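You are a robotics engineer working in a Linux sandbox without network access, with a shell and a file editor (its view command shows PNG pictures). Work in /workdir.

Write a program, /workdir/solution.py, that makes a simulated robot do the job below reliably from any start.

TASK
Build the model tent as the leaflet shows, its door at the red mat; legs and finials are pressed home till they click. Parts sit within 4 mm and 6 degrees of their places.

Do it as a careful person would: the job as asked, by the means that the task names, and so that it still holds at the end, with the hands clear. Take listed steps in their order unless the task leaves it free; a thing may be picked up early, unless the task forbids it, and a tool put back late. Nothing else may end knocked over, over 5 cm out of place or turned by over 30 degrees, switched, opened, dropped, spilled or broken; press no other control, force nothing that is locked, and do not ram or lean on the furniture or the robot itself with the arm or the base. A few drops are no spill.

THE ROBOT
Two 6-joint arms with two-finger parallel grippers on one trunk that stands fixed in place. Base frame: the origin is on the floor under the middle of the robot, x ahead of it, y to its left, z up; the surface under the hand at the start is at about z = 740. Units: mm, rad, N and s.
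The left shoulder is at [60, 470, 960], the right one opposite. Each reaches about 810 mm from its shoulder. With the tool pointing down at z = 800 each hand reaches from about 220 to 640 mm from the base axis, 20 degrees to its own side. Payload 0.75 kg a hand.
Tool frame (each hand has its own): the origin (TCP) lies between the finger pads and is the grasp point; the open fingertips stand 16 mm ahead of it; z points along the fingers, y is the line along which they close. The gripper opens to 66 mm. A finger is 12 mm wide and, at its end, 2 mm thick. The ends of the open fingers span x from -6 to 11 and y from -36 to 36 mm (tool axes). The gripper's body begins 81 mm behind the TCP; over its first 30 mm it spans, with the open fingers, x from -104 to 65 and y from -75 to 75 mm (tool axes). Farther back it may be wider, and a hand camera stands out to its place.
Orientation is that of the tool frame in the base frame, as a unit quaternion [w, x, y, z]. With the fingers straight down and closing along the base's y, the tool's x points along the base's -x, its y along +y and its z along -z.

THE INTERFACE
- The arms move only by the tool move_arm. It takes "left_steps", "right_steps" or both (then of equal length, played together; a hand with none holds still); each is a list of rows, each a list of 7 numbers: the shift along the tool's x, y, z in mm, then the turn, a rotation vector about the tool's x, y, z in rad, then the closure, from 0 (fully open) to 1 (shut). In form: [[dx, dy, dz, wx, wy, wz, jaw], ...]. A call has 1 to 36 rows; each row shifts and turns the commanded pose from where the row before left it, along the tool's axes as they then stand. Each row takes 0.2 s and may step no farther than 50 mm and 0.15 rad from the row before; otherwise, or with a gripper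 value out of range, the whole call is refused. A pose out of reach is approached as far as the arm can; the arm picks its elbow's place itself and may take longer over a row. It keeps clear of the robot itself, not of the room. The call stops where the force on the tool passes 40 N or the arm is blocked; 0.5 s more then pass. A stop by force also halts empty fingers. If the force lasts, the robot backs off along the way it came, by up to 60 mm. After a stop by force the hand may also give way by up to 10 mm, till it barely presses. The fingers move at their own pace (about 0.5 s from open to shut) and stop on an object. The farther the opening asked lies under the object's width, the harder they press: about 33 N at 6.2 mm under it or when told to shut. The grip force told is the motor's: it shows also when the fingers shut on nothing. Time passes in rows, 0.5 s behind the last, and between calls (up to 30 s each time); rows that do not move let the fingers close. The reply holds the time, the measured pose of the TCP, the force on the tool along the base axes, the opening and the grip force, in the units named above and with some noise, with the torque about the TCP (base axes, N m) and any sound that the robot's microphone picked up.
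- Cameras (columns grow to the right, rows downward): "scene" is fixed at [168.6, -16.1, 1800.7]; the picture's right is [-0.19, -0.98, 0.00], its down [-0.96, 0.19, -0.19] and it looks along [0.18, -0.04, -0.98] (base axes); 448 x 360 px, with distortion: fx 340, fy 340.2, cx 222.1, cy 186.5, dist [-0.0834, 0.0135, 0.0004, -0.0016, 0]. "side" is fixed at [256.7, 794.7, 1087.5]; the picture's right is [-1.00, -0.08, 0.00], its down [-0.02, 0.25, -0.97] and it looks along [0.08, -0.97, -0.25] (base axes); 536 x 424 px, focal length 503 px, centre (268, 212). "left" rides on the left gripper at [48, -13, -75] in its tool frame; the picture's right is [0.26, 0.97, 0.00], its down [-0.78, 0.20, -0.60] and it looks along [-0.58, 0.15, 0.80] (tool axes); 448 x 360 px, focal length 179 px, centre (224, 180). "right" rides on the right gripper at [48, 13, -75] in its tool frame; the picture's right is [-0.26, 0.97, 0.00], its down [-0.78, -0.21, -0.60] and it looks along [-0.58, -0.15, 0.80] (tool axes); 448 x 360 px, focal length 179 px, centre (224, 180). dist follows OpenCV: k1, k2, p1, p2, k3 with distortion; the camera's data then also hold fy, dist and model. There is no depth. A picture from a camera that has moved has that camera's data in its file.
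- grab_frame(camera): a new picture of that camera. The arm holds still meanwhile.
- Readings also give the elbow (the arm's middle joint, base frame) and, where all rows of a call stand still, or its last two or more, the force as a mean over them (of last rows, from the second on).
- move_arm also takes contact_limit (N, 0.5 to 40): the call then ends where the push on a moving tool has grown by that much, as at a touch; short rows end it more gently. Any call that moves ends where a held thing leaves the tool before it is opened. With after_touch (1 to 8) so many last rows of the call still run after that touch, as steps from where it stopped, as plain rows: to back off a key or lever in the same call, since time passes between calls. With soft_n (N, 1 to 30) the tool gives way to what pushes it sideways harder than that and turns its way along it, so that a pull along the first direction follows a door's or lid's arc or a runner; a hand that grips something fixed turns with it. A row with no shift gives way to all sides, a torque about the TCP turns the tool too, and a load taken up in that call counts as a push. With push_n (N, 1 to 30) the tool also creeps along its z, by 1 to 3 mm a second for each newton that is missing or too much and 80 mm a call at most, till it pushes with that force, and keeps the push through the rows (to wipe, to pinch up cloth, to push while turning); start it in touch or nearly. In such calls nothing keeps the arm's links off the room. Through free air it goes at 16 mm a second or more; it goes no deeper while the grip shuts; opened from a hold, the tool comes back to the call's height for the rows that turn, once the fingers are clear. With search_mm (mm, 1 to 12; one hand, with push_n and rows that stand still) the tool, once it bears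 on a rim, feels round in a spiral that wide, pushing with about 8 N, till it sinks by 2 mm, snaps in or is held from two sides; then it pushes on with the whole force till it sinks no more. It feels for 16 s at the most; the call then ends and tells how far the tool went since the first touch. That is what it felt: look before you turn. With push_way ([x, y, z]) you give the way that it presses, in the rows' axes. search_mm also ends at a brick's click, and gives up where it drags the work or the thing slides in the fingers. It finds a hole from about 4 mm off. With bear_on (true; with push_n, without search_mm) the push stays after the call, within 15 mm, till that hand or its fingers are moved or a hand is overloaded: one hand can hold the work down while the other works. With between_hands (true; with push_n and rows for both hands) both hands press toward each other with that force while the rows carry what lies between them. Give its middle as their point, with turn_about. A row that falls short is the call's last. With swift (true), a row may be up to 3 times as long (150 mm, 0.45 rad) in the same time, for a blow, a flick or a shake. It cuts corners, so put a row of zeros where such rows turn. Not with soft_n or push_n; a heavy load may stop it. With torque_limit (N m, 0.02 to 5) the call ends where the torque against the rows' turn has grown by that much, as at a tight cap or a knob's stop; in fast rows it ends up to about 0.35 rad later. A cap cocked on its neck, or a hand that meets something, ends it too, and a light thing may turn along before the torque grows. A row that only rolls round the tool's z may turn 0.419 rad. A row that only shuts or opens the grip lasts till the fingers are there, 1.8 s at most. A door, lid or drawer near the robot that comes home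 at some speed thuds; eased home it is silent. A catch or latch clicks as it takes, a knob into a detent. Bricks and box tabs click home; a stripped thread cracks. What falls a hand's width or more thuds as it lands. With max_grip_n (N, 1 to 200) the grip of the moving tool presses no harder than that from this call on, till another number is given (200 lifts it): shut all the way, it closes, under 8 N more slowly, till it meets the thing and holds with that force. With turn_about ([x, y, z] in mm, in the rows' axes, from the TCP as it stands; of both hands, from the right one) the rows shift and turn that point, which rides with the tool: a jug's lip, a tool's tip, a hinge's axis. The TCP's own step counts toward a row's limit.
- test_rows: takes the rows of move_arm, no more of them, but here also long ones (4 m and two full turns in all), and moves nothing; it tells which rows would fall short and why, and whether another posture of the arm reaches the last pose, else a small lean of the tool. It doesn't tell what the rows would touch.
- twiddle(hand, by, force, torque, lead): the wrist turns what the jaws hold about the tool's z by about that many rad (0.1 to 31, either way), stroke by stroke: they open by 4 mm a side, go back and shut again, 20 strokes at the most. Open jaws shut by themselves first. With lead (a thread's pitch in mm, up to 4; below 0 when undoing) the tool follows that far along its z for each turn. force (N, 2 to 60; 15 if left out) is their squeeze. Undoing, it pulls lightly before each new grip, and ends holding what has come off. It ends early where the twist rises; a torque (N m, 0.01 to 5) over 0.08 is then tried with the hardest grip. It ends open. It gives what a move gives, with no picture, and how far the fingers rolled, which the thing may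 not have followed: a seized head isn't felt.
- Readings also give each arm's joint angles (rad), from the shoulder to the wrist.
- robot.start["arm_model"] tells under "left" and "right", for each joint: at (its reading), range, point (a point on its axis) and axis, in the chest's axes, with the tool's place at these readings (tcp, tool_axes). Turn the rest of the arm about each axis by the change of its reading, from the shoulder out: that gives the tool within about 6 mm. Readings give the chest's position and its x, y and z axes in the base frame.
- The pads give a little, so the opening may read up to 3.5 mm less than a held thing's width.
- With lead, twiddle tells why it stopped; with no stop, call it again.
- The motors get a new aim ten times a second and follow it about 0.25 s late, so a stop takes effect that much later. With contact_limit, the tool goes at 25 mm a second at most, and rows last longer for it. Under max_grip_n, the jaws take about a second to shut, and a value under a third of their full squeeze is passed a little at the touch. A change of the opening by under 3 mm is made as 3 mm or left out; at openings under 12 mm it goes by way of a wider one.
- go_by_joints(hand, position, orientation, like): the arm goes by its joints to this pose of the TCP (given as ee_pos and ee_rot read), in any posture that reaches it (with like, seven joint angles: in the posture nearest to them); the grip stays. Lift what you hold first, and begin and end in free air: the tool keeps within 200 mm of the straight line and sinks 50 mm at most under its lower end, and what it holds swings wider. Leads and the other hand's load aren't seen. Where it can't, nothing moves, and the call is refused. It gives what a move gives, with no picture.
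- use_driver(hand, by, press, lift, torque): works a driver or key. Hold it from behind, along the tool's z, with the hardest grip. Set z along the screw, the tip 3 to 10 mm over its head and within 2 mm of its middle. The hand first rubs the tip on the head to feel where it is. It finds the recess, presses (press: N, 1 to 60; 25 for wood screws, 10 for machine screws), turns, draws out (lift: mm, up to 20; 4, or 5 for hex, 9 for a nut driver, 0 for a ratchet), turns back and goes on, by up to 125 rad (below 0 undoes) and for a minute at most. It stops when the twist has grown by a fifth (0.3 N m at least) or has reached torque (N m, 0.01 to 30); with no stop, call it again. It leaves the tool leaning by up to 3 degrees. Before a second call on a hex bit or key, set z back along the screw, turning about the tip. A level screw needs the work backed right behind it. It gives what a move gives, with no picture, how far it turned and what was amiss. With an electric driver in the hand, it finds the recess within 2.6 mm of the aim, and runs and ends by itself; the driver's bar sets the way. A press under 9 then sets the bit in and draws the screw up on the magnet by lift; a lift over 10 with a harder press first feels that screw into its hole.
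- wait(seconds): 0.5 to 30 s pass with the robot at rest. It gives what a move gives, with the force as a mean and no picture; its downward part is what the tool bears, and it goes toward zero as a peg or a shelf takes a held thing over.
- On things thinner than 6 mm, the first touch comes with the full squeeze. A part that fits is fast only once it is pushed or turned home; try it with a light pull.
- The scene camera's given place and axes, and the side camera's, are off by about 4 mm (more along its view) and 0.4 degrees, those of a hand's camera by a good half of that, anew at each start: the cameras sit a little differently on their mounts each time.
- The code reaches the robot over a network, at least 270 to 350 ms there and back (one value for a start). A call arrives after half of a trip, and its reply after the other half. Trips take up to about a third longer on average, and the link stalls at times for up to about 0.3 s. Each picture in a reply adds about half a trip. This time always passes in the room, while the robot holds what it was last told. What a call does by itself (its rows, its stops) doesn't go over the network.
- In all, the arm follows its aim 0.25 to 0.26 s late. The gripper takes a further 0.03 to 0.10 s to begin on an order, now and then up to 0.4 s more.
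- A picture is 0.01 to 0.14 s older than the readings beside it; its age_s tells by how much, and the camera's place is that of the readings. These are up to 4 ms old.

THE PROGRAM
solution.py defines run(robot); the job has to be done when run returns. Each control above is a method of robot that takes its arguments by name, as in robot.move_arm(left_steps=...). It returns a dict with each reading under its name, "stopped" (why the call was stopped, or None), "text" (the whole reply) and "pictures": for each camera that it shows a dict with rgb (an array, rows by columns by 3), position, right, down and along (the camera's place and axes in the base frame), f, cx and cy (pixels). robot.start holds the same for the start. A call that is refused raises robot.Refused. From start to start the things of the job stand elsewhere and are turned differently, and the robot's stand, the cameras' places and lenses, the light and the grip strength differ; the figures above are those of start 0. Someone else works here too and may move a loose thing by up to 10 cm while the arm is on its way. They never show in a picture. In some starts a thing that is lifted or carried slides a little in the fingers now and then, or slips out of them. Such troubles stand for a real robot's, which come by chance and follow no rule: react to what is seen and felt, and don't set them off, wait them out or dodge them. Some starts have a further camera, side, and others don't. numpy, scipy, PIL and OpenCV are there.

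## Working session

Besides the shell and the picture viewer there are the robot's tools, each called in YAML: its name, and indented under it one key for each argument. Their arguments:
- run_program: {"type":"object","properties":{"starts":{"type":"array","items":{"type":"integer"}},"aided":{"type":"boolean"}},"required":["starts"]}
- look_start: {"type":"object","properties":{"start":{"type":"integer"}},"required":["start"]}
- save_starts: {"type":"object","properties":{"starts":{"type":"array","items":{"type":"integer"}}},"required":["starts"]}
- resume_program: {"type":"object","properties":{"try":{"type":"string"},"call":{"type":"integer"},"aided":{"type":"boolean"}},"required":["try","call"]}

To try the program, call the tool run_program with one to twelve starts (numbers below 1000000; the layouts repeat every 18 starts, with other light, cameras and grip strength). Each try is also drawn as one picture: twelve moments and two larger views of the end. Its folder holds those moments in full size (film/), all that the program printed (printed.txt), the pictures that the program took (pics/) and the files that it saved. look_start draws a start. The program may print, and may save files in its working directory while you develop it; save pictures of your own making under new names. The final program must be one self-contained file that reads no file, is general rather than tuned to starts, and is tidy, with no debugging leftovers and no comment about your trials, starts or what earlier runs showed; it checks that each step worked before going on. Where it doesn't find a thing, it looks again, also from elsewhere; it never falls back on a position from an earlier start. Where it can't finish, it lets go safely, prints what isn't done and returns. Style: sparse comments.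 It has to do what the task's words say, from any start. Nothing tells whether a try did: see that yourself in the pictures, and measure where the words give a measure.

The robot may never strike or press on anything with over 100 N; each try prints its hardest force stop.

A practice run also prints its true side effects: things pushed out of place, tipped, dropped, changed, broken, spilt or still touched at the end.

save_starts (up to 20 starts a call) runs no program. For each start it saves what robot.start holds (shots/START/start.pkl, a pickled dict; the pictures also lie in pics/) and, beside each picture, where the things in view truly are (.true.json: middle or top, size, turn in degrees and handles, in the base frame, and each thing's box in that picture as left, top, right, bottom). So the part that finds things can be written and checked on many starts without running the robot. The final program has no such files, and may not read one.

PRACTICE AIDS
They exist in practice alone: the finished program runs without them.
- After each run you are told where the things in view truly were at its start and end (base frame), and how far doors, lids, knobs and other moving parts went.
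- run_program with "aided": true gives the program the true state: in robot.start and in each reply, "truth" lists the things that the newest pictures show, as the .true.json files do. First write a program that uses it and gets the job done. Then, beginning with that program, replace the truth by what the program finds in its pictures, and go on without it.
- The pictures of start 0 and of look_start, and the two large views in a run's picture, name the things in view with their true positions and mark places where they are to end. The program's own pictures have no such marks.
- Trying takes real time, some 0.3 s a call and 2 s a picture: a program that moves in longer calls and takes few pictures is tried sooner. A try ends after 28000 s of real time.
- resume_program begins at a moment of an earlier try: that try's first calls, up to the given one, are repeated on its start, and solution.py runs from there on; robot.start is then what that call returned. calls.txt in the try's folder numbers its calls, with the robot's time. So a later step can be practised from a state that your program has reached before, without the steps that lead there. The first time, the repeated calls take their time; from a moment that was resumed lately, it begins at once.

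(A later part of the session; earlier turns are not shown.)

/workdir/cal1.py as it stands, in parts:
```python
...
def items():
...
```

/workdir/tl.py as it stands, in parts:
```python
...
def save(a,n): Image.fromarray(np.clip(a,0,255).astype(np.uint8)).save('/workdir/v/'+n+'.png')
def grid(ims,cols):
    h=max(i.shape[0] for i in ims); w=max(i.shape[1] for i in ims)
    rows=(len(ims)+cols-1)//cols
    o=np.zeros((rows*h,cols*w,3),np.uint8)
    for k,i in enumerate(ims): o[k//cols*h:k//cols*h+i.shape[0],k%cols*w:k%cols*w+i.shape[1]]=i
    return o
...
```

```bash
cd /workdir; cat src/c_kin.py src/d_view.py
```

```text
from b_shapes import *
# ---------------------------------------------------------------- arm kinematics

SHOULDER = {'left': np.array([60.0, 470, 960]), 'right': np.array([60.0, -470, 960])}
UPPER_ARM, CRANK, FOREARM, WRIST = 305.8, 0.1962, 300.0, 199.7
LOWEST = np.array([-2.4, -1.2, 0.33, -2.6, 0.2, -3.0])
HIGHEST = np.array([2.4, 1.215, 2.75, 2.6, 2.15, 3.0])


def about_y(a):
    return rot([0, a, 0])


def about_z(a):
    return rot([0, 0, a])


def chain(side, q):
    """The tool's pose, the joints' twists in the base frame, and the poses of the two long links."""
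    waist = about_z(q[0])
    upper = pose(SHOULDER[side], waist @ about_y(q[1] + CRANK))
    fore = pose(apply(upper, UP * UPPER_ARM), waist @ about_y(q[1] + q[2]))
    wrist = apply(fore, UP * FOREARM)
    rolled = fore[:3, :3] @ about_z(q[3])
    R = rolled @ about_y(q[4]) @ about_z(q[5])
    axes = np.array([UP, waist[:, 1], waist[:, 1], rolled[:, 2], rolled[:, 1], R[:, 2]])
    points = np.array([upper[:3, 3], upper[:3, 3], fore[:3, 3], wrist, wrist, wrist])
    return pose(wrist + R[:, 2] * WRIST, R), np.c_[np.cross(points, axes), axes].T, (upper, fore)


def joints_for(side, T):
    """Joint angles for tool poses, and the room in mm that the wrist has left to reach out."""
    w = T[..., :3, 3] - T[..., :3, 2] * WRIST - SHOULDER[side]
    out, far = norm(w[..., :2]), norm(w)
    waist = np.arctan2(w[..., 1], w[..., 0])
    bend = np.arccos(np.clip((UPPER_ARM ** 2 + far ** 2 - FOREARM ** 2) / (2 * UPPER_ARM * far), -1, 1))
    upper = np.arctan2(out, w[..., 2]) - bend
    fore = np.arctan2(out - UPPER_ARM * np.sin(upper), w[..., 2] - UPPER_ARM * np.cos(upper)) % (2 * np.pi)
    c, s, cf, sf = (a[..., None] for a in (np.cos(waist), np.sin(waist), np.cos(fore), np.sin(fore)))
    radial = c * T[..., 0, :3] + s * T[..., 1, :3]
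    x, y, z = cf * radial - sf * T[..., 2, :3], c * T[..., 1, :3] - s * T[..., 0, :3], sf * radial + cf * T[..., 2, :3]
    q = np.stack([waist, upper - CRANK, fore - upper + CRANK, np.arctan2(y[..., 2], x[..., 2]),
                  np.arccos(np.clip(z[..., 2], -1, 1)), np.arctan2(z[..., 1], -z[..., 0])], -1)
    return q, UPPER_ARM + FOREARM - 1.5 - far


def spare(side, T):
    """How far, about in mm, tool poses lie within the arm's range."""
    q, room = joints_for(side, T)
    slack = np.minimum(q - LOWEST, HIGHEST - q) * [400, 250, 400, 80, 100, 80]
    return np.minimum(room, slack.min(-1))


def tool_pose(point, closing, approach):
    return pose(point, np.array([np.cross(closing, approach), closing, approach]).T)


def hand_parts(opening):
    return [(SHAPES['finger-'], pose(-NORTH * opening / 2)), (SHAPES['finger+'], pose(NORTH * opening / 2)),
            (SHAPES['palm'], pose()), (SHAPES['camera'], pose())]


def hand_skin(opening):
    return np.vstack([apply(T, shape.skin(6 if i < 2 else 12)) for i, (shape, T) in enumerate(hand_parts(opening))])


class Relief:
    """A height map of things, widened by a margin."""

    CELL, CORNER, SIZE = 2.0, np.array([-200.0, -800.0]), (600, 800)

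    def __init__(self, things, margin=4.0, floor=TABLE):
        top = np.full(self.SIZE, floor, np.float32)
        for shape, T in things:
            pts = apply(T, shape.skin(1.9))
            np.maximum.at(top, self.cells(pts), pts[:, 2].astype(np.float32))
        width = 2 * round(margin / self.CELL) + 1
        self.top = cv2.dilate(top, cv2.getStructuringElement(cv2.MORPH_ELLIPSE, (width, width)))

    def cells(self, pts):
        return tuple(np.clip((pts[..., k] - self.CORNER[k]) / self.CELL, 0, self.SIZE[k] - 1).astype(int)
                     for k in (0, 1))

    def clearance(self, T, pts):
        """The least height of the points over the relief, for each pose."""
        pts = apply(T.astype(np.float32), pts.astype(np.float32))
        return (pts[..., 2] - self.top[self.cells(pts)]).min(-1)
from c_kin import *
# ---------------------------------------------------------------- pictures

# Brightness, red over green and green over blue, as logarithms: means, spreads and correlations.
PALETTE = np.array([
    [4.90, 0.12, 0.22, 0.70, 0.20, 0.22, 0.0, 0.0, 0.3],  # unknown
    [4.90, 0.23, 0.25, 0.18, 0.035, 0.045, -0.3, -0.2, 0.85],  # table
    [5.00, 0.25, 0.41, 0.25, 0.04, 0.08, -0.4, -0.3, 0.75],  # wood
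    [4.69, -0.14, 0.60, 0.20, 0.06, 0.12, 0.0, 0.0, -0.5],  # lawn
    [4.65, 0.98, 0.18, 0.20, 0.20, 0.07, -0.4, -0.4, 0.1],  # red
    [4.00, 0.09, 0.17, 0.38, 0.08, 0.11, 0.1, -0.2, 0.3],  # black
    [4.00, 0.25, 0.35, 0.45, 0.12, 0.18, 0.0, 0.0, 0.5],  # hole
    [4.98, 0.10, 0.20, 0.35, 0.10, 0.13, 0.0, -0.6, 0.3],  # metal
    [5.22, 0.10, 0.22, 0.26, 0.035, 0.055, -0.4, -0.3, 0.7],  # cream
    [4.38, -0.42, 0.38, 0.22, 0.22, 0.08, 0.3, -0.1, -0.5],  # green
    [4.90, -0.03, 0.05, 0.25, 0.07, 0.07, -0.2, -0.3, 0.7],  # glass
    [4.68, 0.17, 0.32, 0.25, 0.06, 0.10, -0.5, -0.5, 0.7],  # canvas
    [3.83, 0.13, 0.21, 0.32, 0.06, 0.10, -0.1, -0.1, 0.7],  # finger
    [5.45, 0.04, 0.08, 0.15, 0.04, 0.06, -0.3, -0.3, 0.7],  # paper
    [4.30, 0.06, 0.08, 0.35, 0.05, 0.07, 0.0, 0.0, 0.7],  # robot
])
TONES = PALETTE[:, :3]
WHITEN = np.array([np.linalg.cholesky(inv(np.outer(row[3:6], row[3:6]) * np.r_[1, row[6:]][[[0, 1, 2], [1, 0, 3], [2, 3, 0]]]))
                   for row in PALETTE])
# Materials that look alike share a class.
CLASSES = ['unknown', 'table', 'wood', 'lawn', 'red', 'black', 'metal', 'cream', 'green', 'glass', 'paper']
LIKE = {'hole': 'black', 'finger': 'black', 'robot': 'black', 'canvas': 'metal'}
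CLASS_OF = np.array([CLASSES.index(LIKE.get(name, name)) for name in MATERIALS])
ODDS = {'unknown': 0.3, 'table': 2, 'metal': 0.3, 'canvas': 0.05, 'hole': 0.1, 'glass': 0.3}


def tone(rgb):
    logs = np.log(np.maximum(rgb, 0) + 10)
    return np.stack([logs.mean(-1), logs[..., 0] - logs[..., 1], logs[..., 1] - logs[..., 2]], -1)


def camera_pose(picture):
    u, _, v = np.linalg.svd(np.array([picture['right'], picture['down'], picture['along']], float).T)
    return pose(picture['position'], u @ v)


def pick_rows(table, rows):
    return {key: column[rows] for key, column in table.items()}


class View:
    """One picture. A scene is a list of shapes, each with its pose in the camera's frame."""

    def __init__(self, picture):
        rgb, self.f = picture['rgb'], picture['f']
        self.centre = np.array([picture['cx'], picture['cy']]) - 0.5
        if 'dist' in picture:
            lens = [np.array([[self.f, 0, self.centre[0]], [0, fy, self.centre[1]], [0, 0, 1]])
                    for fy in (picture.get('fy', self.f), self.f)]
            rgb = cv2.undistort(rgb, lens[0], np.array(picture['dist'], float), None, lens[1])
        self.rgb, self.size = rgb.astype(np.float32), np.array(rgb.shape[1::-1])
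        self.tones = tone(cv2.GaussianBlur(self.rgb, (0, 0), 0.7))
        self.T, self.tint, self.maps = camera_pose(picture), np.zeros(3, np.float32), {}

    def pixel(self, X):
        return self.centre + self.f * X[..., :2] / np.maximum(X[..., 2:], 1.0)

    def rays(self, u):
        return np.c_[(u - self.centre) / self.f, np.ones(len(u))]

    def slopes(self, X):
        """How the pixels of points move with a small twist in the camera's frame."""
        J = np.zeros((len(X), 2, 3))
        J[:, 0, 0] = J[:, 1, 1] = self.f / X[:, 2]
        J[:, :, 2] = -self.f * X[:, :2] / X[:, 2:] ** 2
        return np.concatenate([J, np.cross(X[:, None], J)], 2)

    def cast(self, scene, u):
        """The depth, material, face and shape that the pixels u should show."""
        rays = self.rays(u)
        depth = (TABLE - self.T[2, 3]) / np.minimum(rays @ self.T[2, :3], -1e-4) + 0.3
        x, y, _ = apply(self.T, rays * depth[:, None]).T
        material = np.where((x > 205) & (x < 720) & (abs(y) < 560), MAT['table'], MAT['unknown'])
        face, owner, count = np.full(len(u), -1), np.full(len(u), -1), itertools.count()
        for index, (shape, T) in enumerate(scene):
            X = apply(T, shape.pts)
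            U = self.pixel(X)
            low, high = np.minimum.reduceat(U, shape.first), np.maximum.reduceat(U, shape.first)
            ahead = np.maximum.reduceat(X[:, 2], shape.first) > 5
            near = np.flatnonzero(((u >= low.min(0)) & (u <= high.max(0))).all(1))
            ux, uy = u[near].T
            for i in np.flatnonzero(ahead) if len(near) else ():
                j = near[(ux >= low[i, 0]) & (ux <= high[i, 0]) & (uy >= low[i, 1]) & (uy <= high[i, 1])]
                if not len(j):
                    continue
                solid = shape.solids[i]
                normals = solid.planes[:, :3] @ T[:3, :3].T
                rate = rays[j] @ normals.T + 1e-12
                t = (normals @ T[:3, 3] - solid.planes[:, 3]) / rate
                entry = np.where(rate < 0, t, -1e9)
                side, entry = entry.argmax(1), entry.max(1)
                hit = (entry <= np.where(rate > 0, t, 1e9).min(1)) & (entry < depth[j]) & (entry > 0)
                j = j[hit]
                depth[j], material[j], owner[j] = entry[hit], solid.material, index
                face[j] = next(count) * 1000 + side[hit]
        return depth, material, face, owner

    def outline(self, scene, wanted, step=3.0):
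        """Points along the edges that the wanted shapes should show, with the materials on both sides."""
        found = [(np.zeros(0, int), np.zeros(0, int), np.zeros((0, 3)), np.zeros((0, 2)))]
        for index in wanted:
            shape, T = scene[index]
            X = apply(T, shape.pts)[shape.ends]
            facing = (shape.normals @ T[:3, :3].T * X[:, :1]).sum(2) < 0
            U = self.pixel(X)
            length = norm(U[:, 1] - U[:, 0])
            edge = np.flatnonzero(((facing[:, 0] != facing[:, 1]) | (facing.any(1) & shape.crease))
                                  & (X[:, :, 2].min(1) > 3) & (length > 0.3)
                                  & (U.max(1) > 0).all(1) & (U.min(1) < self.size).all(1))
            if not len(edge):
                continue
            spans = np.minimum(length[edge], 900)
            ends = np.cumsum(spans)
            at = np.arange(step / 2, ends[-1], step)
            k = np.searchsorted(ends, at)
            t, edge = 1 - (ends[k] - at) / spans[k], edge[k]
            t = t * X[edge, 0, 2] / (t * X[edge, 0, 2] + (1 - t) * X[edge, 1, 2])
            along = (U[edge, 1] - U[edge, 0]) / length[edge, None]
            found.append((np.full(len(edge), index), edge, X[edge, 0] + (X[edge, 1] - X[edge, 0]) * t[:, None],
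                          along[:, ::-1] * [1, -1]))
        marks = dict(zip(('owner', 'edge', 'X', 'normal'), map(np.concatenate, zip(*found))))
        u = self.pixel(marks['X'])
        inside = ((u > 3) & (u < self.size - 4)).all(1)
        marks, u = pick_rows(marks, inside), u[inside]
        beside = 1.3 * marks['normal']
        depth, material, face, owner = (a.reshape(3, -1) for a in self.cast(scene, np.vstack([u, u - beside, u + beside])))
        own, z = owner[1:] == marks['owner'], marks['X'][:, 2]
        shown = (depth[0] > z - 0.6) & (face[1] != face[2]) & own.any(0) & (own | (depth[1:] > z - 3)).all(0)
        marks['sides'] = np.where(material[1:] == MAT['robot'], MAT['unknown'], material[1:]).T
        marks, u = pick_rows(marks, shown), u[shown]
        i, j = cKDTree(u).query_pairs(step * 0.7, output_type='ndarray').T
        normal = marks['normal']
        double = ((abs(((u[i] - u[j]) * normal[i]).sum(1)) < 0.5) & (marks['edge'][i] != marks['edge'][j])
                  & (abs((normal[i] * normal[j]).sum(1)) > 0.97))
        return pick_rows(marks, ~np.isin(np.arange(len(u)), j[double]))

    def balance(self, scene):
        """Finds the colour cast from the surfaces that should be in view."""
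        u = np.mgrid[6:self.size[0]:9, 6:self.size[1]:9].reshape(2, -1).T
        material = self.cast(scene, u)[1]
        sure = np.isin(material, [MAT[name] for name in ('table', 'wood', 'lawn', 'cream')])
        if sure.sum() > 20:
            off = self.tones[u[sure, 1], u[sure, 0]] - TONES[material[sure]]
            self.tint = np.median(off, 0)
            for _ in range(6):
                weights = np.exp(-0.5 * norm((off - self.tint) / [0.4, 0.07, 0.09]) ** 2) + 1e-9
                self.tint = np.average(off, 0, weights)
        self.maps = {}

    def chances(self, blur):
        """For each class of material, how likely each pixel shows it."""
        if 0 not in self.maps:
            tones = (self.tones - self.tint).astype(np.float32)
            p = np.zeros((len(CLASSES),) + tones.shape[:2], np.float32)
            for name, mean, whiten, k in zip(MATERIALS, TONES, WHITEN, CLASS_OF):
                off = cv2.transform(tones, np.c_[whiten.T, -whiten.T @ mean]) ** 2
                fit = 1 / (1 + (off[..., 0] + off[..., 1] + off[..., 2]) / 5)
                p[k] += ODDS.get(name, 1) * float(np.linalg.det(whiten)) * (fit * fit) ** 2
            self.maps[0] = p / p.sum(0)
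            self.maps[0][0] = 0
        if blur not in self.maps:
            self.maps[blur] = np.stack([cv2.GaussianBlur(p, (0, 0), blur) for p in self.maps[0]])
        return self.maps[blur]

    def index(self, u):
        x, y = (np.clip(u[..., k] + 0.5, 0, self.size[k] - 1).astype(np.int32) for k in (0, 1))
        return y * self.size[0] + x

    def contrast(self, marks, u, blur):
        """How well the materials on both sides of the marks agree with the picture, were they at u."""
        maps = self.chances(blur).ravel()
        first, second = CLASS_OF[marks['sides']].T * self.size.prod()
        step = ((blur + 1) * marks['normal']).astype(np.float32)
        back, on = self.index(u - step), self.index(u + step)
        return (maps[back + first] - maps[back + second] + maps[on + second] - maps[on + first]).sum(-1)

    def coarse_fit(self, marks, cov):
        """The twist of a rigid group, within its uncertainty, that shows the most contrast."""
        rows = np.flatnonzero(np.diff(CLASS_OF[marks['sides']])[:, 0])
        marks = pick_rows(marks, RANDOM.permutation(rows)[:300])
        scale, axes = np.linalg.eigh(cov)
        root = axes * np.sqrt(np.maximum(scale, 0))
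        moves = (self.slopes(marks['X']) @ root).reshape(-1, 6).astype(np.float32)
        u = self.pixel(marks['X']).astype(np.float32)
        spread = np.sqrt((moves ** 2).sum() / max(len(u), 1))
        mean, scatter = np.zeros(6), np.eye(6)
        for blur in (5, 5, 3, 3, 2, 1, 1)[0 if spread > 7 else 2 if spread > 3.5 else 4:]:
            z = mean + RANDOM.standard_normal((1200, 6)) @ np.linalg.cholesky(scatter).T
            z[0] = mean
            shifts = (z.astype(np.float32) @ moves.T).reshape(len(z), -1, 2)
            best = z[np.argsort(0.5 * norm(z) ** 2 - self.contrast(marks, u + shifts, blur))[:30]]
            mean = best[:8].mean(0)
            scatter = (best - mean).T @ (best - mean) / 25 + 1e-4 * np.eye(6)
        return root @ mean

    def edges(self, marks, u, reach):
        """Up to three edges across each mark: their offsets in pixels, and how well they suit its materials."""
        t = np.arange(-reach - 2, reach + 2.01, 0.5)
        normal, line = marks['normal'], 0
        for k in (-1, 0, 1):
            at = ((u + k * normal[:, ::-1] * [1, -1])[:, None] + t[:, None] * normal[:, None]).astype(np.float32)
            line = line + cv2.remap(self.rgb, at, None, cv2.INTER_LINEAR, borderMode=cv2.BORDER_REPLICATE) / 3
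        steep = norm(line[:, 4:-2] - line[:, 2:-4])
        before, here, after = steep[:, :-2], steep[:, 1:-1], steep[:, 2:]
        tones = tone(line) - self.tint

        def misfit(tones, material):
            off = norm((tones - TONES[material][:, None]) @ WHITEN[material]) ** 2
            return np.where((material == MAT['unknown'])[:, None], 2, np.minimum(off, 9 + 3 * np.sqrt(off)))

        a, b = marks['sides'].T
        right = misfit(tones[:, 1:-7], a) + misfit(tones[:, 7:-1], b)
        swapped = misfit(tones[:, 1:-7], b) + misfit(tones[:, 7:-1], a)
        order = np.where((a == b)[:, None], 0.4, 1 / (1 + np.exp(np.clip((right - swapped) / 2, -20, 20))))
        suits = here ** 2 / (here ** 2 + 144) / (1 + (right / 14) ** 2) * order * (here >= before) * (here > after)
        offset = t[4:-4] + 0.25 * (after - before) / np.maximum(2 * here - before - after, 1e-6)
        best = np.argsort(-suits, 1)[:, :3]
        return np.take_along_axis(offset, best, 1), np.take_along_axis(suits, best, 1)

    def template(self, group, count):
        """Points on a group of shapes and on the table around it, with the classes that they should show."""
        corners = self.pixel(np.vstack([apply(T, shape.hull) for shape, T in group]))
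        low, high = np.maximum(corners.min(0) - 4, -60), np.minimum(corners.max(0) + 4, self.size + 60)
        step = max(np.sqrt(cv2.contourArea(cv2.convexHull(corners.astype(np.float32))) / count), 1.0)
        grid = np.stack(np.meshgrid(*(np.arange(a - step, max(a, b) + step, step) for a, b in zip(low, high))), -1)
        u = grid.reshape(-1, 2) + RANDOM.uniform(-0.4, 0.4, (grid[..., 0].size, 2)) * step
        depth, material, _, owner = self.cast(group, u)
        body = (owner >= 0).reshape(grid.shape[:2]).astype(np.uint8)
        width = 2 * int(np.ceil(2.5 / step)) + 1
        keep = cv2.dilate(body, np.ones((width, width), np.uint8)).ravel() > 0
        classes = np.where(owner >= 0, CLASS_OF[material], CLASSES.index('table'))
        return self.rays(u[keep]) * depth[keep, None], classes[keep], step ** 2
```

```bash
cd /workdir; cat src/e_world.py src/f_arm.py; cat solution.py
```

```text
from d_view import *
# ---------------------------------------------------------------- what is where


def spread(shift, turn):
    """A covariance from spreads in mm and degrees."""
    return np.diag(np.r_[np.broadcast_to(shift, 3), np.broadcast_to(turn, 3) * DEG] ** 2)


def carried(cov, T):
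    A = adjoint(T)
    return A @ cov @ A.T


def associate(offsets, suits, expected, sigma):
    weights = suits * np.exp(-0.5 * ((offsets - expected[:, None]) / sigma) ** 2)
    total = weights.sum(1)
    return (weights * offsets).sum(1) / (total + 1e-12), total / (total + 0.15)


FAINT = {'leg': 0.2}


class Frame:
    """A pose that hangs on another one; its error is a twist in its own axes."""

    def __init__(self, world, parent, local, cov, kind=None):
        self.world, self.parent, self.local, self.kind = world, parent, local, kind
        self.shape, self.at = SHAPES.get(kind), world.allot(cov)
        world.frames.append(self)

    @property
    def T(self):
        return self.local if self.parent is None else self.parent.T @ self.local

    def twists(self):
        """How the frame moves in the base frame with each entry of the filter's state."""
        J = np.zeros((6, len(self.world.cov))) if self.parent is None else self.parent.twists()
        J[:, self.at] += adjoint(self.T)
        return J

    def correct(self, change):
        self.local = self.local @ twist(change[self.at])

    def reset(self, parent, T, cov):
        self.parent, self.local = parent, T if parent is None else inv(parent.T) @ T
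        self.world.cov[self.at], self.world.cov[:, self.at] = 0, 0
        self.world.cov[self.at, self.at] = cov

    def loosen(self, cov):
        self.world.cov[self.at, self.at] += cov

    def level(self, shift, turn, point=None):
        """A covariance along the base frame's axes, about the shape's middle or a given point."""
        point = apply(self.T, self.shape.middle) if point is None else point
        return carried(spread(shift, turn), inv(self.T) @ pose(point))

    def family(self):
        return [self] + [frame for child in self.world.frames if child.parent is self for frame in child.family()]


class World:
    def __init__(self):
        self.cov, self.frames, self.arms = np.zeros((0, 0)), [], {}

    def allot(self, cov):
        at = slice(len(self.cov), len(self.cov) + len(cov))
        self.cov = np.pad(self.cov, (0, len(cov)))
        self.cov[at, at] = cov
        return at

    def bodies(self):
        return [frame for frame in self.frames if frame.shape]

    def correct(self, change):
        for frame in self.frames:
            frame.correct(change)

    def scene(self, camera):
        """Everything in the camera's frame: first the bodies, then the arms, which only hide things."""
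        things = [(body.shape, body.T) for body in self.bodies()]
        things += [part for arm in self.arms.values() for part in arm.bulk() if arm is not camera.parent]
        seen_from = inv(camera.T)
        return [(shape, seen_from @ T) for shape, T in things]

    def marks(self, view, camera, group):
        bodies = self.bodies()
        view.T = camera.T
        marks = view.outline(self.scene(camera), [bodies.index(body) for body in group])
        return [pick_rows(marks, marks['owner'] == bodies.index(body)) for body in group]

    def relative(self, camera, body):
        return adjoint(inv(camera.T)) @ (body.twists() - camera.twists())

    def shift_from(self, saved, change):
        for frame, local in zip(self.frames, saved):
            frame.local = local
            frame.correct(change)

    def solve(self, terms, change):
        """One Kalman step from the normal equations of each body, taken where the change has put them."""
        rows, values = [np.zeros((0, len(change)))], [np.zeros(0)]
        for H, info, pull in terms:
            scale, axes = np.linalg.eigh(info)
            root = np.sqrt(np.maximum(scale, 1e-6))
            rows.append((axes * root).T @ H)
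            values.append(axes.T @ pull / root + rows[-1] @ change)
        H = np.vstack(rows)
        gain = np.linalg.solve(H @ self.cov @ H.T + np.eye(len(H)), H @ self.cov).T
        return gain @ np.concatenate(values), gain, H

    def fit(self, view, camera, group):
        """Fits bodies that stand together, and tells how many edge marks each shows and what share was found."""
        saved, change = [frame.local for frame in self.frames], np.zeros(len(self.cov))
        parts = self.marks(view, camera, group)
        marks = {key: np.concatenate([part[key] for part in parts]) for key in parts[0]}
        if len(marks['X']) < 10:
            return {}
        H = self.relative(camera, group[0])
        cov, slopes = H @ self.cov @ H.T, view.slopes(marks['X'])
        stages = [(3, (1.3, 1.0, 0.7, 0.7, 0.7))]
        if np.einsum('nij,jk,nik->', slopes, cov, slopes) / len(slopes) > 1.3 ** 2:
            change = self.cov @ H.T @ np.linalg.lstsq(cov, view.coarse_fit(marks, cov), rcond=1e-12)[0]
            stages, parts = [(5, (2.5, 2.0, 1.5, 1.2))] + stages, None
        for reach, sigmas in stages:
            self.shift_from(saved, change)
            seen = [(body, marks, self.relative(camera, body), *view.edges(marks, view.pixel(marks['X']), reach),
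                     (marks['normal'][:, None] @ view.slopes(marks['X']))[:, 0])
                    for body, marks in zip(group, parts or self.marks(view, camera, group)) if len(marks['X']) > 3]
            start = change
            for sigma in sigmas:
                terms, found = {}, {}
                for body, marks, H, offsets, suits, J in seen:
                    offset, weight = associate(offsets, suits, J @ (H @ (change - start)), sigma)
                    found[body] = len(weight), weight.mean()
                    weight = weight / (2 * sigma) ** 2 / (1 + weight.sum() / 200)
                    terms[body] = H, J.T @ (J * weight[:, None]), J.T @ (weight * offset)
                change = self.solve(terms.values(), start)[0]
        good = [terms[body] for body, (_, share) in found.items() if share > FAINT.get(body.kind, 0.35)]
        change, gain, H = self.solve(good, start)
        self.shift_from(saved, change)
        rest = np.eye(len(change)) - gain @ H
        self.cov = rest @ self.cov @ rest.T + gain @ gain.T
        return found

    def groups(self):
        return [body.family() for body in self.bodies()
                if not body.kind.startswith('finger') and not (body.parent and body.parent.shape)]

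    def observe(self, view, camera):
        """Corrects everything that the picture shows, beginning with what shows best."""
        view.T = camera.T
        view.balance(self.scene(camera))
        bodies, groups, found = self.bodies(), self.groups(), {}
        owners = view.outline(self.scene(camera), [bodies.index(body) for group in groups for body in group], 6)['owner']
        counts = [np.isin(owners, [bodies.index(body) for body in group]).sum() for group in groups]
        for k in np.argsort(counts)[::-1]:
            if counts[k] > 4 and groups[k][0].kind != 'leaflet':
                found.update(self.fit(view, camera, groups[k]))
        return found
from e_world import *
# ---------------------------------------------------------------- arms

WIDE_OPEN = 66.0
# The part of the fingers that holds, in the tool's frame.
PINCH = np.array([3.0, 0, 8])
# How far the aim must lead each joint before it moves, downward and upward.
STICKING = np.array([[-2, -36, -12, -3, -4, -2], [2, -4, 1, 3, 4, 2]]) / 1000


class Joints(Frame):
    """The flange as the joints place it; the errors are their offsets and the shoulder's sag."""

    def __init__(self, world, side):
        self.side, self.q = side, np.zeros(6)
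        super().__init__(world, None, np.zeros(7), np.diag(np.array([1, 1, 1.2, 2, 2, 2, 0.6]) * DEG) ** 2)

    @staticmethod
    def effects(q):
        out = (UPPER_ARM * np.sin(q[1] + CRANK) + FOREARM * np.sin(q[1] + q[2])) / 500 - 0.8
        return np.c_[np.eye(6), [0, out, 0, 0, 0, 0]]

    def error(self, q):
        return self.effects(q) @ self.local

    @property
    def T(self):
        return chain(self.side, self.q + self.error(self.q))[0]

    def twists(self):
        J = np.zeros((6, len(self.world.cov)))
        J[:, self.at] = chain(self.side, self.q + self.error(self.q))[1] @ self.effects(self.q)
        return J

    def correct(self, change):
        self.local = self.local + change[self.at]


class Arm(Frame):
    """A hand with its camera; its own error is what the joints' offsets leave unexplained."""

    PLAY = spread(0.8, 0.2)

    def __init__(self, world, robot, side):
        self.robot, self.side, self.joints = robot, side, Joints(world, side)
        super().__init__(world, self.joints, pose(), self.PLAY)
        world.arms[side] = self
        self.signs = np.array([-1, 1, 1, -1, 1, -1]) if side == 'left' else np.ones(6)
        self.fingers = [Frame(world, self, pose(), spread(0.1, 0.05), kind) for kind in ('finger-', 'finger+')]
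        self.sticking, self.jaw, self.held = STICKING.copy(), 0.0, None
        self.read(robot.start)
        self.aim, self.aim_known = chain(side, self.q)[0], False
        self.mount = inv(self.aim) @ camera_pose(robot.start['pictures'][side])
        self.camera = Frame(world, self, self.mount, spread(2.2, 0.3))

    @property
    def q(self):
        return self.joints.q

    def read(self, reply):
        """Takes in the readings; the joint angles are refined by the finer places of tool and elbow."""
        def value(name):
            return np.array(reply[f'{self.side}_{name}'], float)

        q = np.delete(value('joint angles'), 2) * self.signs
        T, twists, (_, fore) = chain(self.side, q)
        tool, elbow = (twists[:3] + np.cross(twists[3:].T, F[:3, 3]).T for F in (T, fore))
        J = np.vstack([tool * 8, elbow * [4, 4, 0, 0, 0, 0], np.eye(6) * 1500])
        off = np.r_[(value('ee_pos') - T[:3, 3]) * 8, (value('elbow') - fore[:3, 3]) * 4, np.zeros(6)]
        self.arrive(q + np.linalg.lstsq(J, off, rcond=None)[0])
        self.force, self.opening = value('contact_force'), float(value('opening'))
        for finger, s in zip(self.fingers, BOTH):
            finger.local = pose(NORTH * s * self.opening / 2)

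    def arrive(self, q):
        kept = np.exp(-0.01 - abs(q - self.q).sum() / 0.8)
        self.joints.q, self.local = q, twist(untwist(self.local) * kept)
        self.world.cov[self.at] *= kept
        self.world.cov[:, self.at] *= kept
        self.loosen(self.PLAY * (1 - kept ** 2))

    def picture(self):
        view = View(self.robot.grab_frame(camera=self.side)['pictures'][self.side])
        self.arrive(joints_for(self.side, view.T @ inv(self.mount))[0])
        return view

    def bulk(self, q=None):
        T, _, links = chain(self.side, (self.q if q is None else q) + self.joints.error(self.q))
        return [(SHAPES['palm'], T)] + [(SHAPES['link'], link) for link in links]

    def solve(self, T):
        """The joint readings at which the hand truly has the pose T."""
        q = joints_for(self.side, T @ inv(self.local))[0]
        return q - self.joints.error(q)

    def jump(self, q):
        """Lets the robot go to a posture by itself, which also makes its aim known again."""
        T = chain(self.side, q)[0]
        self.read(self.robot.go_by_joints(
            hand=self.side, position=T[:3, 3].tolist(), like=np.insert(q * self.signs, 2, 0).tolist(),
            orientation=np.roll(Rotation.from_matrix(T[:3, :3]).as_quat(), 1).tolist()))
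        self.aim, self.aim_known = T, True

    def send(self, aims):
        """Plays commanded poses, and gives the replies' text."""
        rows, text = [], ''
        for T in aims:
            d = untwist(inv(self.aim) @ T)
            n = int(max(norm(d[:3]) / 48, norm(d[3:]) / 0.145)) + 1
            steps = [self.aim @ twist(d * k / n) for k in range(n + 1)]
            rows += [[*untwist(inv(a) @ b).tolist(), self.jaw] for a, b in zip(steps, steps[1:])]
            self.aim = T
        self.stopped = False
        for first in range(0, len(rows), 36):
            reply = self.robot.move_arm(**{self.side + '_steps': rows[first:first + 36]})
            self.read(reply)
            text += reply['text']
            if reply['stopped'] or 'out of reach' in reply['text']:
                self.aim, self.aim_known, self.stopped = chain(self.side, self.q)[0], False, True
                break
        return text

    def follow(self, path, rest=2, free=True):
        """Leads the joints along a path, each as far ahead as it takes to overcome its friction."""
        path = np.array([self.q] + list(path))
        lead = np.clip(joints_for(self.side, self.aim)[0] - self.q, *self.sticking)
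        way, aims = np.zeros(6), []
        for k in range(1, len(path)):
            ahead = path[min(k + 1, len(path) - 1)] - path[max(min(k - 1, len(path) - 3), 0)]
            way = np.where(abs(ahead) > 0.0005, np.sign(ahead), way)
            lead = np.where(way > 0, self.sticking[1], np.where(way < 0, self.sticking[0], lead))
            aims += [chain(self.side, q + lead)[0] for q in path[k - (k == 1):k + 1]]
        text = self.send(aims + aims[-1:] * rest)
        if free and not self.stopped:
            miss = np.clip(path[-1] - self.q, -0.012, 0.012) * abs(way)
            self.sticking += miss * np.where(way == np.array(BOTH)[:, None], 0.7, 0.15)
            self.sticking = np.sort(np.clip(self.sticking, STICKING - 0.03, STICKING + 0.03), 0)
        return text

    def line(self, T, speed=8.0, **options):
        start = self.T
        d = untwist(inv(start) @ T)
        n = int(max(norm(d[:3]), 200 * norm(d[3:])) / speed) + 1
        return self.follow([self.solve(start @ twist(d * k / n)) for k in range(1, n + 1)], **options)

    def open_to(self, width):
        self.jaw = float(np.clip(1 - width / WIDE_OPEN, 0, 1))
        return self.send([self.aim] * 4)
import sys; sys.path.insert(0,'/workdir/src')
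from f_arm import *
import pickle
np.set_printoptions(precision=1,suppress=True,linewidth=200)
def ori(p,az,tilt): 
    a=about_z(az*DEG); return tool_pose(p,a[:,1],a@[np.sin(tilt*DEG),0,-np.cos(tilt*DEG)])
def run(robot):
    w=World(); arms=[Arm(w,robot,s) for s in SHOULDER]; out=[]
    last={}
    def pic(c):
        r=robot.grab_frame(camera=c); out.append((c,r,{a.side:a.q for a in arms}))
    for a,s in zip(arms,(1,-1)): a.jump(joints_for(a.side,ori((440,420*s,1060),-35*s,15))[0])
    pic('scene')
    for a,s in zip(arms,(1,-1)):
        pic(a.side)
        for T in (ori((380,250*s,940),-35*s,20),ori((330,170*s,900),-55*s,5)):
            q=a.solve(T); a.follow(np.linspace(a.q,q,9)[1:]); e=[T[:3,3]-a.T[:3,3]]
            for k in range(3): a.line(T); e.append(T[:3,3]-a.T[:3,3])
            print(*e,*(a.sticking*1000).round().astype(int)); pic(a.side)
        a.follow(np.linspace(a.q,a.solve(ori((440,420*s,1060),-35*s,15)),9)[1:])
    pickle.dump((robot.start,out),open('log.pkl','wb'))
```

```bash
cd /workdir; cat tl.py; cat lay.py; cat feas.py; python3 -c "
import pickle
s,o=pickle.load(open('runs/012_start18/log.pkl','rb'))
print(s.keys()); print(s['truth'][:3]); print([(c,len(r.get('truth',[]))) for c,r,q in o])
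print({k:v for k,v in s['pictures']['scene'].items() if k!='rgb'})
"
```

```text
import pickle, json, numpy as np, cv2
from PIL import Image
def start(i): return pickle.load(open(f'/workdir/shots/{i}/start.pkl','rb'))
def up(a,k=2,interp=cv2.INTER_CUBIC): return cv2.resize(a,None,fx=k,fy=k,interpolation=interp)
def save(a,n): Image.fromarray(np.clip(a,0,255).astype(np.uint8)).save('/workdir/v/'+n+'.png')
def grid(ims,cols):
    h=max(i.shape[0] for i in ims); w=max(i.shape[1] for i in ims)
    rows=(len(ims)+cols-1)//cols
    o=np.zeros((rows*h,cols*w,3),np.uint8)
    for k,i in enumerate(ims): o[k//cols*h:k//cols*h+i.shape[0],k%cols*w:k%cols*w+i.shape[1]]=i
    return o
def rd(p): return np.array(Image.open(p).convert('RGB'))
def ray(c,u,v):
    x=(u-c['cx'])/c['f']; y=(v-c['cy'])/c.get('fy',c['f'])
    if 'dist' in c:
        x,y=cv2.undistortPoints(np.array([[[x,y]]],float),np.eye(3),np.array(c['dist'],float))[0,0]
    d=np.array(c['right'])*x+np.array(c['down'])*y+np.array(c['along'])
    return np.array(c['position'],float),d/np.linalg.norm(d)
def tri(rays):
    A=np.zeros((3,3));b=np.zeros(3)
    for o,d in rays:
        M=np.eye(3)-np.outer(d,d);A+=M;b+=M@o
    return np.linalg.solve(A,b)
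from vis0 import *; from tl import *
import glob
def layout(i):
    T={}
    for f in glob.glob(f'/workdir/shots/{i}/pics/*.true.json'):
        for x in json.load(open(f))['things']: T[(x['name'],tuple(x['centre']))]=x
    return truth_scene(T.values())
def px(p): return np.c_[(520-p[:,1])*.42,(760-p[:,0])*.42]
def top(sc):
    im=np.full((260,460,3),255,np.uint8)
    a=np.linspace(0,7,200)
    for s in S:
        for r in (590,700): cv2.polylines(im,[px(np.c_[60+r*np.cos(a),470*s+r*np.sin(a)]).astype(np.int32)],False,(200,200,255) if r==590 else (230,230,230))
    for n,P in sorted(sc,key=lambda x:'holder' not in x[0]):
        for so in SH[n].solids:
            c=P0[so.material][0]; cv2.fillConvexPoly(im,cv2.convexHull((px(apply(P,so.pts))*16).astype(np.int32)),c if n not in('leg','end wall','window wall') else (0,0,255),cv2.LINE_AA,4)
    return im
from fit0 import P0
if __name__=='__main__':
    ims=[]
    for i in range(18):
        sc=layout(i); im=top(sc); cv2.putText(im,f'{i} n={len(sc)}',(5,20),0,.6,(0,0,0)); ims.append(cv2.copyMakeBorder(im,1,1,1,1,cv2.BORDER_CONSTANT))
    save(grid(ims,4),'a')
import sys,time,json,glob,pickle; sys.path.insert(0,'src')
from c_kin import *
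np.set_printoptions(precision=1,suppress=True,linewidth=200)
NM={'model base':'base','tent leg':'leg','striped roof':'roof'}
def truth_poses(things):
    sc=[]
    for x in things:
        n=NM.get(x['name'],x['name']); c=x['centre']; a=np.radians(x['yaw'])
        if 'holder' in n: continue
        if n=='finial': P=pose(c,rot([0,0,a])@rot([0,np.radians(x['tilt']),0]))@pose((0,0,-13.5))
        else: P=flat(c[0],c[1],x['foot_top_z'][0],a)
        sc.append([n,P])
    for hn,kinds,da in (('leg holder',('leg',),0),('gable holder',('gable frame',),np.pi/2),('wall holder',('end wall','door wall','window wall'),0)):
        L=[P for n,P in sc if n in kinds]
        if L: c=np.mean([P[:3,3] for P in L],0); sc.append([hn,flat(c[0],c[1],740,yaw_of(L[0])+da)])
    return sc
def layout(i):
    T={}
    for f in glob.glob(f'/workdir/shots/{i}/pics/*.true.json'):
        for x in json.load(open(f))['things']: T[(x['name'],tuple(x['centre']))]=x
    return truth_poses(T.values())
PINCH=np.array([3,0,8.])
def grip(point,az,tilt,flip):
    a=about_z(az); closing=a[:,1]*flip; approach=a@[np.sin(tilt),0,-np.cos(tilt)]
    return tool_pose(point,closing,approach)@pose(-PINCH)
def grips(kind):
    o=[]
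    R={'leg':(74,[0],55),'end wall':(74,[-30,-15,0,15,30],55),'door wall':(74,[-60,-40,-20,0,20,40,60],55),'window wall':(74,[-60,-40,-20,0,20,40,60],55),'gable frame':(43,[0],55),'ridge pole':(9,[-50,-25,0,25,50],50),'roof':(70,[-15,0,15],50),'finial':(10,[0],100)}[kind]
    azs={'leg':range(0,360,15),'finial':range(0,360,15),'gable frame':[*range(45,136,15),*range(225,316,15)]}.get(kind,[0,180])
    for x in R[1]:
        for az in azs:
            for t in range(0,R[2]+1,5):
                for f in BOTH: o.append(grip((x,0,R[0]),az*DEG,t*DEG,f))
    return np.array(o)
SLOTS=[('leg',flat(90*a,60*b,15)) for a in BOTH for b in BOTH]+[('end wall',flat(90*a,0,15,np.pi/2)) for a in BOTH]+[('window wall',flat(0,60,15)),('door wall',flat(0,-60,15))]+[('gable frame',flat(90*a,0,101)) for a in BOTH]+[('ridge pole',flat(0,0,150.6)),('roof',flat(0,0,104.5))]+[('finial',flat(90*a,0,165)) for a in BOTH]
def variants(kind): return flat(0,0,0,np.arange(0,360,15 if kind in('leg','finial') else 180)*DEG)
G={k:grips(k) for k,_ in SLOTS}
SK={k:hand_skin(w+14) for k,w in {'leg':12,'end wall':4,'door wall':4,'window wall':4,'gable frame':16,'ridge pole':16,'roof':24,'finial':16}.items()}
B0=flat(400,0,740)
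PLACE=[]
for i,(k,P) in enumerate(SLOTS):
    rel=Relief([(SHAPES['base'],B0)]+[(SHAPES[a],B0@b) for a,b in SLOTS[:i]])
    H=P@G[k]; ok=rel.clearance(B0@H,SK[k])>2; PLACE.append((H,ok)); 
    if __name__=='__main__': print(k,ok.sum(),len(ok))
def picks(sc,m=15):
    out=[]
    for j,(k,P) in enumerate(sc):
        if k not in G: continue
        rel=Relief([(SHAPES[a],b) for n,(a,b) in enumerate(sc) if n!=j]); H=P@G[k]; d={}
        for s in SHOULDER:
            ok=(spare(s,H)>m)&(spare(s,shifted(H,UP*35))>5)
            if k=='finial': ok&=abs(H[:,2,1])<.13
            if ok.any(): ok[ok]=rel.clearance(H[ok],SK[k])>(-1 if k in('finial','ridge pole') else 2)
            d[s]=ok
        out.append((k,d))
    return out
if __name__=='__main__':
    for i in range(18):
        sc=layout(i); print(i,[(k[:4],int(d['left'].sum()),int(d['right'].sum())) for k,d in picks(sc)])
dict_keys(['stopped', 'text', 'time_s', 'left_ee_pos', 'left_ee_rot', 'left_contact_force', 'left_torque', 'left_opening', 'left_grasp_force', 'left_joint angles', 'left_elbow', 'right_ee_pos', 'right_ee_rot', 'right_contact_force', 'right_torque', 'right_opening', 'right_grasp_force', 'right_joint angles', 'right_elbow', 'chest position', 'chest axes', 'truth', 'pictures', 'arm_model'])
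[{'name': 'model base', 'centre': [456.0, -87.0, 757.0], 'size': [240.0, 180.0, 35.0], 'yaw': -32.0, 'tilt': 0, 'foot_top_z': [740.0, 775.0]}, {'name': 'end wall', 'centre': [490.0, -346.0, 791.0], 'size': [96.0, 4.0, 82.0], 'yaw': -87.0, 'tilt': 0, 'foot_top_z': [750.0, 832.0]}, {'name': 'end wall', 'centre': [528.0, -344.0, 791.0], 'size': [96.0, 4.0, 82.0], 'yaw': -87.0, 'tilt': 0, 'foot_top_z': [750.0, 832.0]}]
[('scene', 16), ('left', 16), ('left', 16), ('left', 16), ('right', 16), ('right', 16), ('right', 16)]
{'position': array([ 419.3,   44.7, 1804.8]), 'right': array([-0.6931,  0.7209,  0.    ]), 'down': array([ 0.7172,  0.6895, -0.1013]), 'along': array([-0.073 , -0.0702, -0.9949]), 'f': 336.5, 'cx': 222.1, 'cy': 186.5, 'fy': 336.6, 'dist': array([-0.0834,  0.0135,  0.0004, -0.0016,  0.    ]), 'model': 'radial', 'age_s': 0.027}
```

View /workdir/start0/pics/000_scene.png

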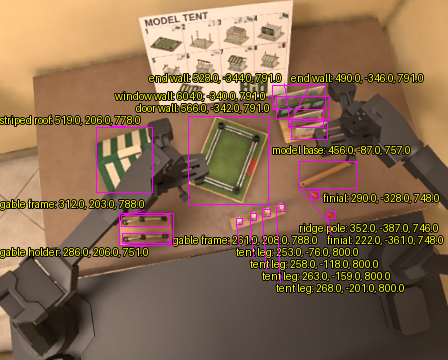

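```bash
cd /workdir; cat > sv.py <<'E'
import sys,pickle,time; sys.path.insert(0,'/workdir/src')
from tl import *
def survey(i): return pickle.load(open(f'/workdir/runs/012_start{i}/log.pkl','rb'))
E
python3 -c "
from sv import *
save(grid([survey(i)[1][0][1]['pictures']['scene']['rgb'] for i in range(18,27)],3),'a')
s,o=survey(18)
save(grid([r['pictures'][c]['rgb'] for c,r,q in o[1:]],3),'b')
"
```

```text
(no output)
```

View /workdir/v/a.png

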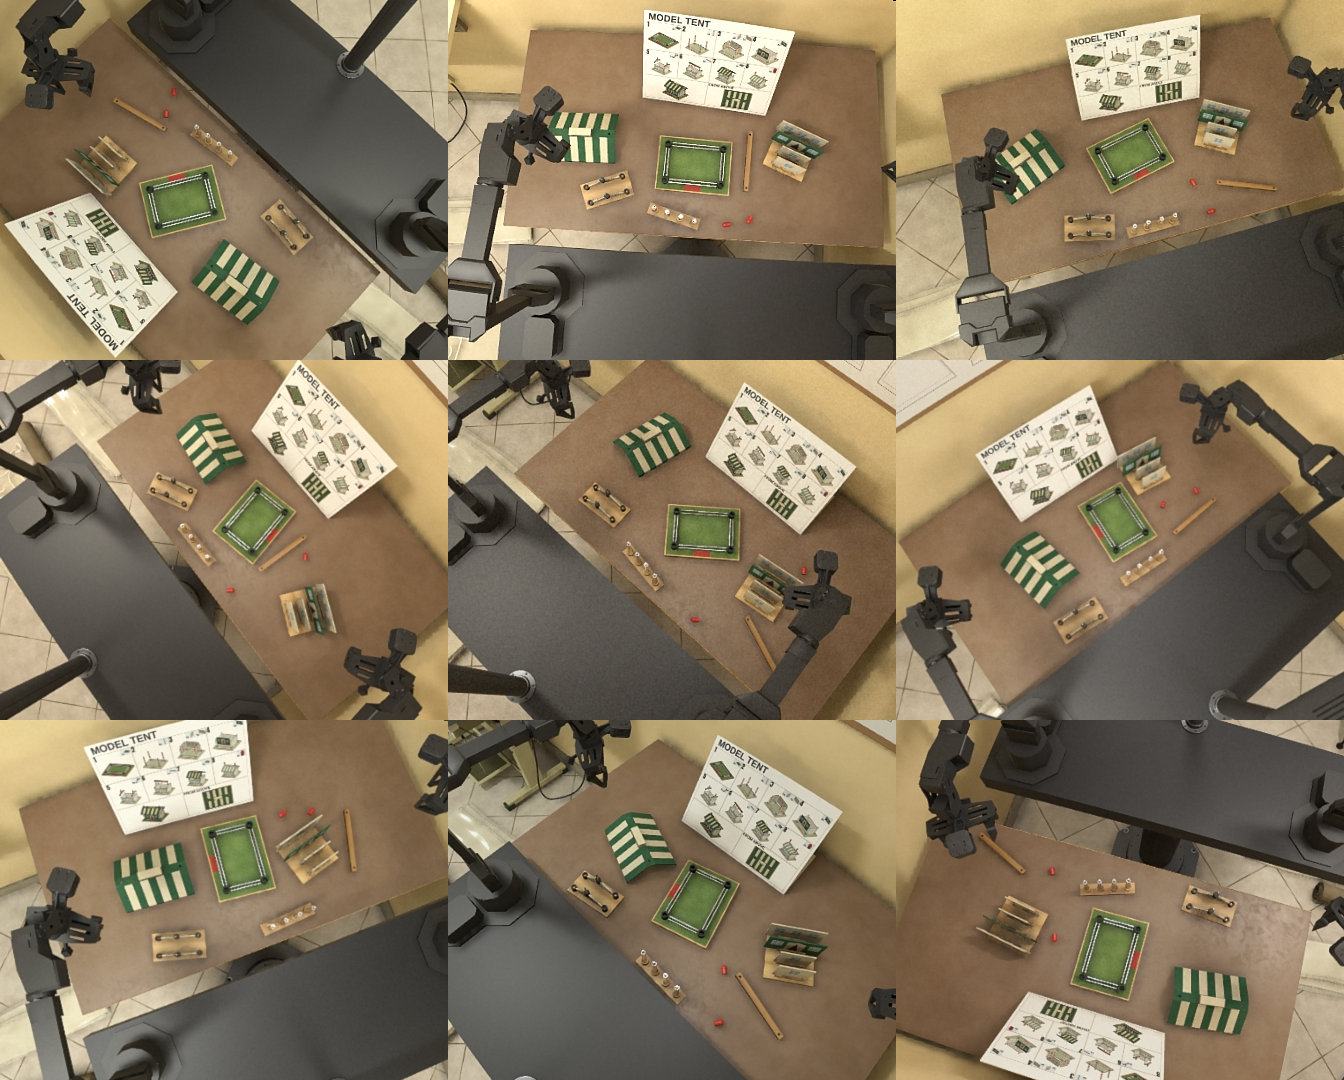

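View /workdir/v/b.png

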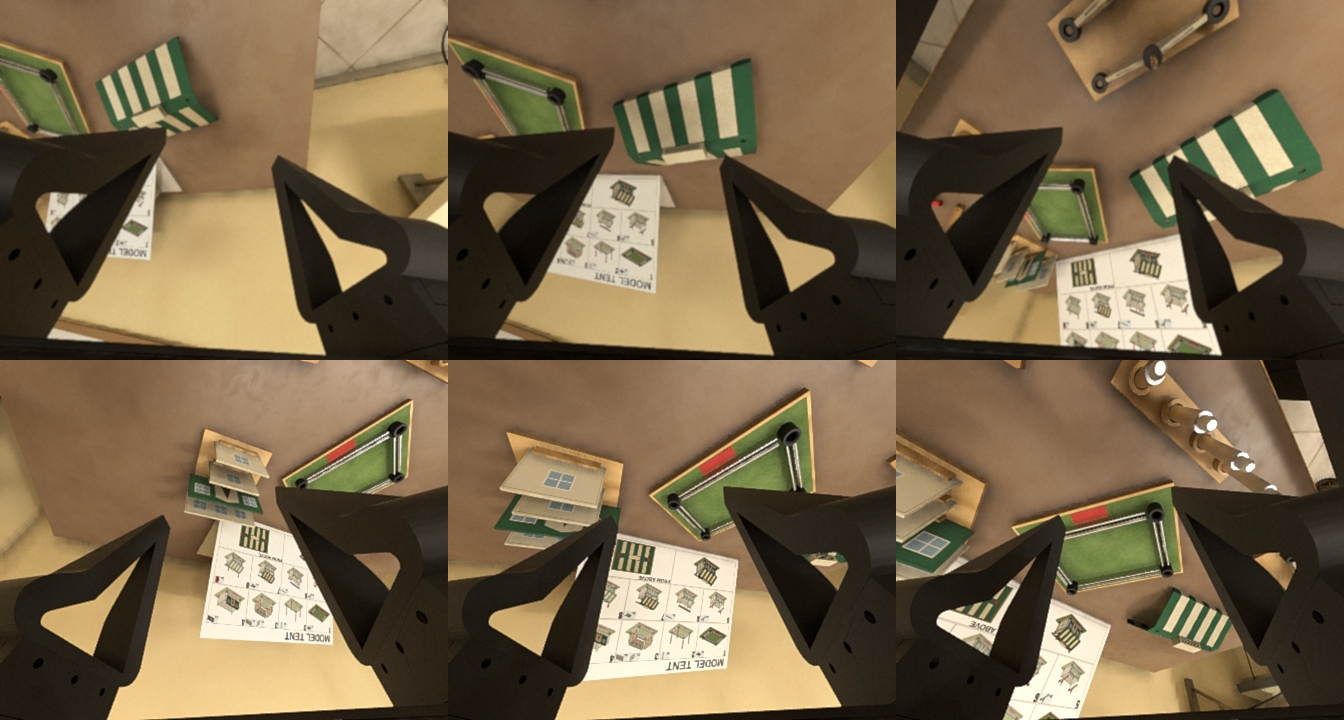

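```bash
cd /workdir; ls runs/012_start18 runs/012_start18/pics | head -40; cat runs/012_start18/calls.txt | head -12; python3 -c "
from sv import *
s,o=survey(18)
for t in o[0][1]['truth']: print(t)
"
```

```text
runs/012_start18:
calls.txt
film
film.png
log.pkl
pics
printed.txt
solution.py

runs/012_start18/pics:
000_left.json
000_left.png
000_right.json
000_right.png
000_scene.json
000_scene.png
000_side.json
000_side.png
003_scene.json
003_scene.png
004_left.json
004_left.png
010_left.json
010_left.png
016_left.json
016_left.png
019_right.json
019_right.png
025_right.json
025_right.png
032_right.json
032_right.png
1 2.1 s go_by_joints
2 4.0 s go_by_joints
3 4.3 s grab_frame
4 4.8 s grab_frame
5 8.0 s move_arm
6 9.7 s move_arm
7 11.3 s move_arm
8 12.9 s move_arm
9 13.2 s grab_frame
10 16.5 s move_arm
11 18.1 s move_arm
12 19.8 s move_arm
{'name': 'model base', 'centre': [456.0, -87.0, 757.0], 'size': [240.0, 180.0, 35.0], 'yaw': -32.0, 'tilt': 0, 'foot_top_z': [740.0, 775.0]}
{'name': 'end wall', 'centre': [490.0, -346.0, 791.0], 'size': [96.0, 4.0, 82.0], 'yaw': -87.0, 'tilt': 0, 'foot_top_z': [750.0, 832.0]}
{'name': 'end wall', 'centre': [528.0, -344.0, 791.0], 'size': [96.0, 4.0, 82.0], 'yaw': -87.0, 'tilt': 0, 'foot_top_z': [750.0, 832.0]}
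{'name': 'door wall', 'centre': [566.0, -342.0, 791.0], 'size': [156.0, 4.0, 82.0], 'yaw': -87.0, 'tilt': 0, 'foot_top_z': [750.0, 832.0]}
{'name': 'window wall', 'centre': [604.0, -340.0, 791.0], 'size': [156.0, 4.0, 82.0], 'yaw': -87.0, 'tilt': 0, 'foot_top_z': [750.0, 832.0]}
{'name': 'gable frame', 'centre': [261.0, 208.0, 788.0], 'size': [18.0, 138.0, 77.0], 'yaw': -5.0, 'tilt': 0, 'foot_top_z': [750.0, 827.0]}
{'name': 'gable frame', 'centre': [312.0, 203.0, 788.0], 'size': [18.0, 138.0, 77.0], 'yaw': -5.0, 'tilt': 0, 'foot_top_z': [750.0, 827.0]}
{'name': 'ridge pole', 'centre': [352.0, -387.0, 746.0], 'size': [202.0, 16.0, 12.0], 'yaw': -76.0, 'tilt': 0, 'foot_top_z': [740.0, 752.0]}
{'name': 'striped roof', 'centre': [519.0, 206.0, 778.0], 'size': [216.0, 166.0, 76.0], 'yaw': 97.0, 'tilt': 0, 'foot_top_z': [740.0, 816.0]}
{'name': 'tent leg', 'centre': [253.0, -76.0, 800.0], 'size': [12.0, 12.0, 100.0], 'yaw': -84.0, 'tilt': 0, 'foot_top_z': [750.0, 850.0]}
{'name': 'tent leg', 'centre': [258.0, -118.0, 800.0], 'size': [12.0, 12.0, 100.0], 'yaw': -84.0, 'tilt': 0, 'foot_top_z': [750.0, 850.0]}
{'name': 'tent leg', 'centre': [263.0, -159.0, 800.0], 'size': [12.0, 12.0, 100.0], 'yaw': -84.0, 'tilt': 0, 'foot_top_z': [750.0, 850.0]}
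{'name': 'tent leg', 'centre': [268.0, -201.0, 800.0], 'size': [12.0, 12.0, 100.0], 'yaw': -84.0, 'tilt': 0, 'foot_top_z': [750.0, 850.0]}
{'name': 'finial', 'centre': [290.0, -328.0, 748.0], 'size': [17.0, 17.0, 27.0], 'yaw': 42.0, 'tilt': 86, 'foot_top_z': [739.0, 758.0]}
{'name': 'finial', 'centre': [222.0, -361.0, 748.0], 'size': [17.0, 17.0, 27.0], 'yaw': -132.0, 'tilt': 86, 'foot_top_z': [739.0, 758.0]}
{'name': 'wall holder', 'centre': [547.0, -343.0, 752.0], 'size': [140.0, 144.0, 24.0], 'yaw': -87.0, 'tilt': 0, 'foot_top_z': [740.0, 764.0]}
```

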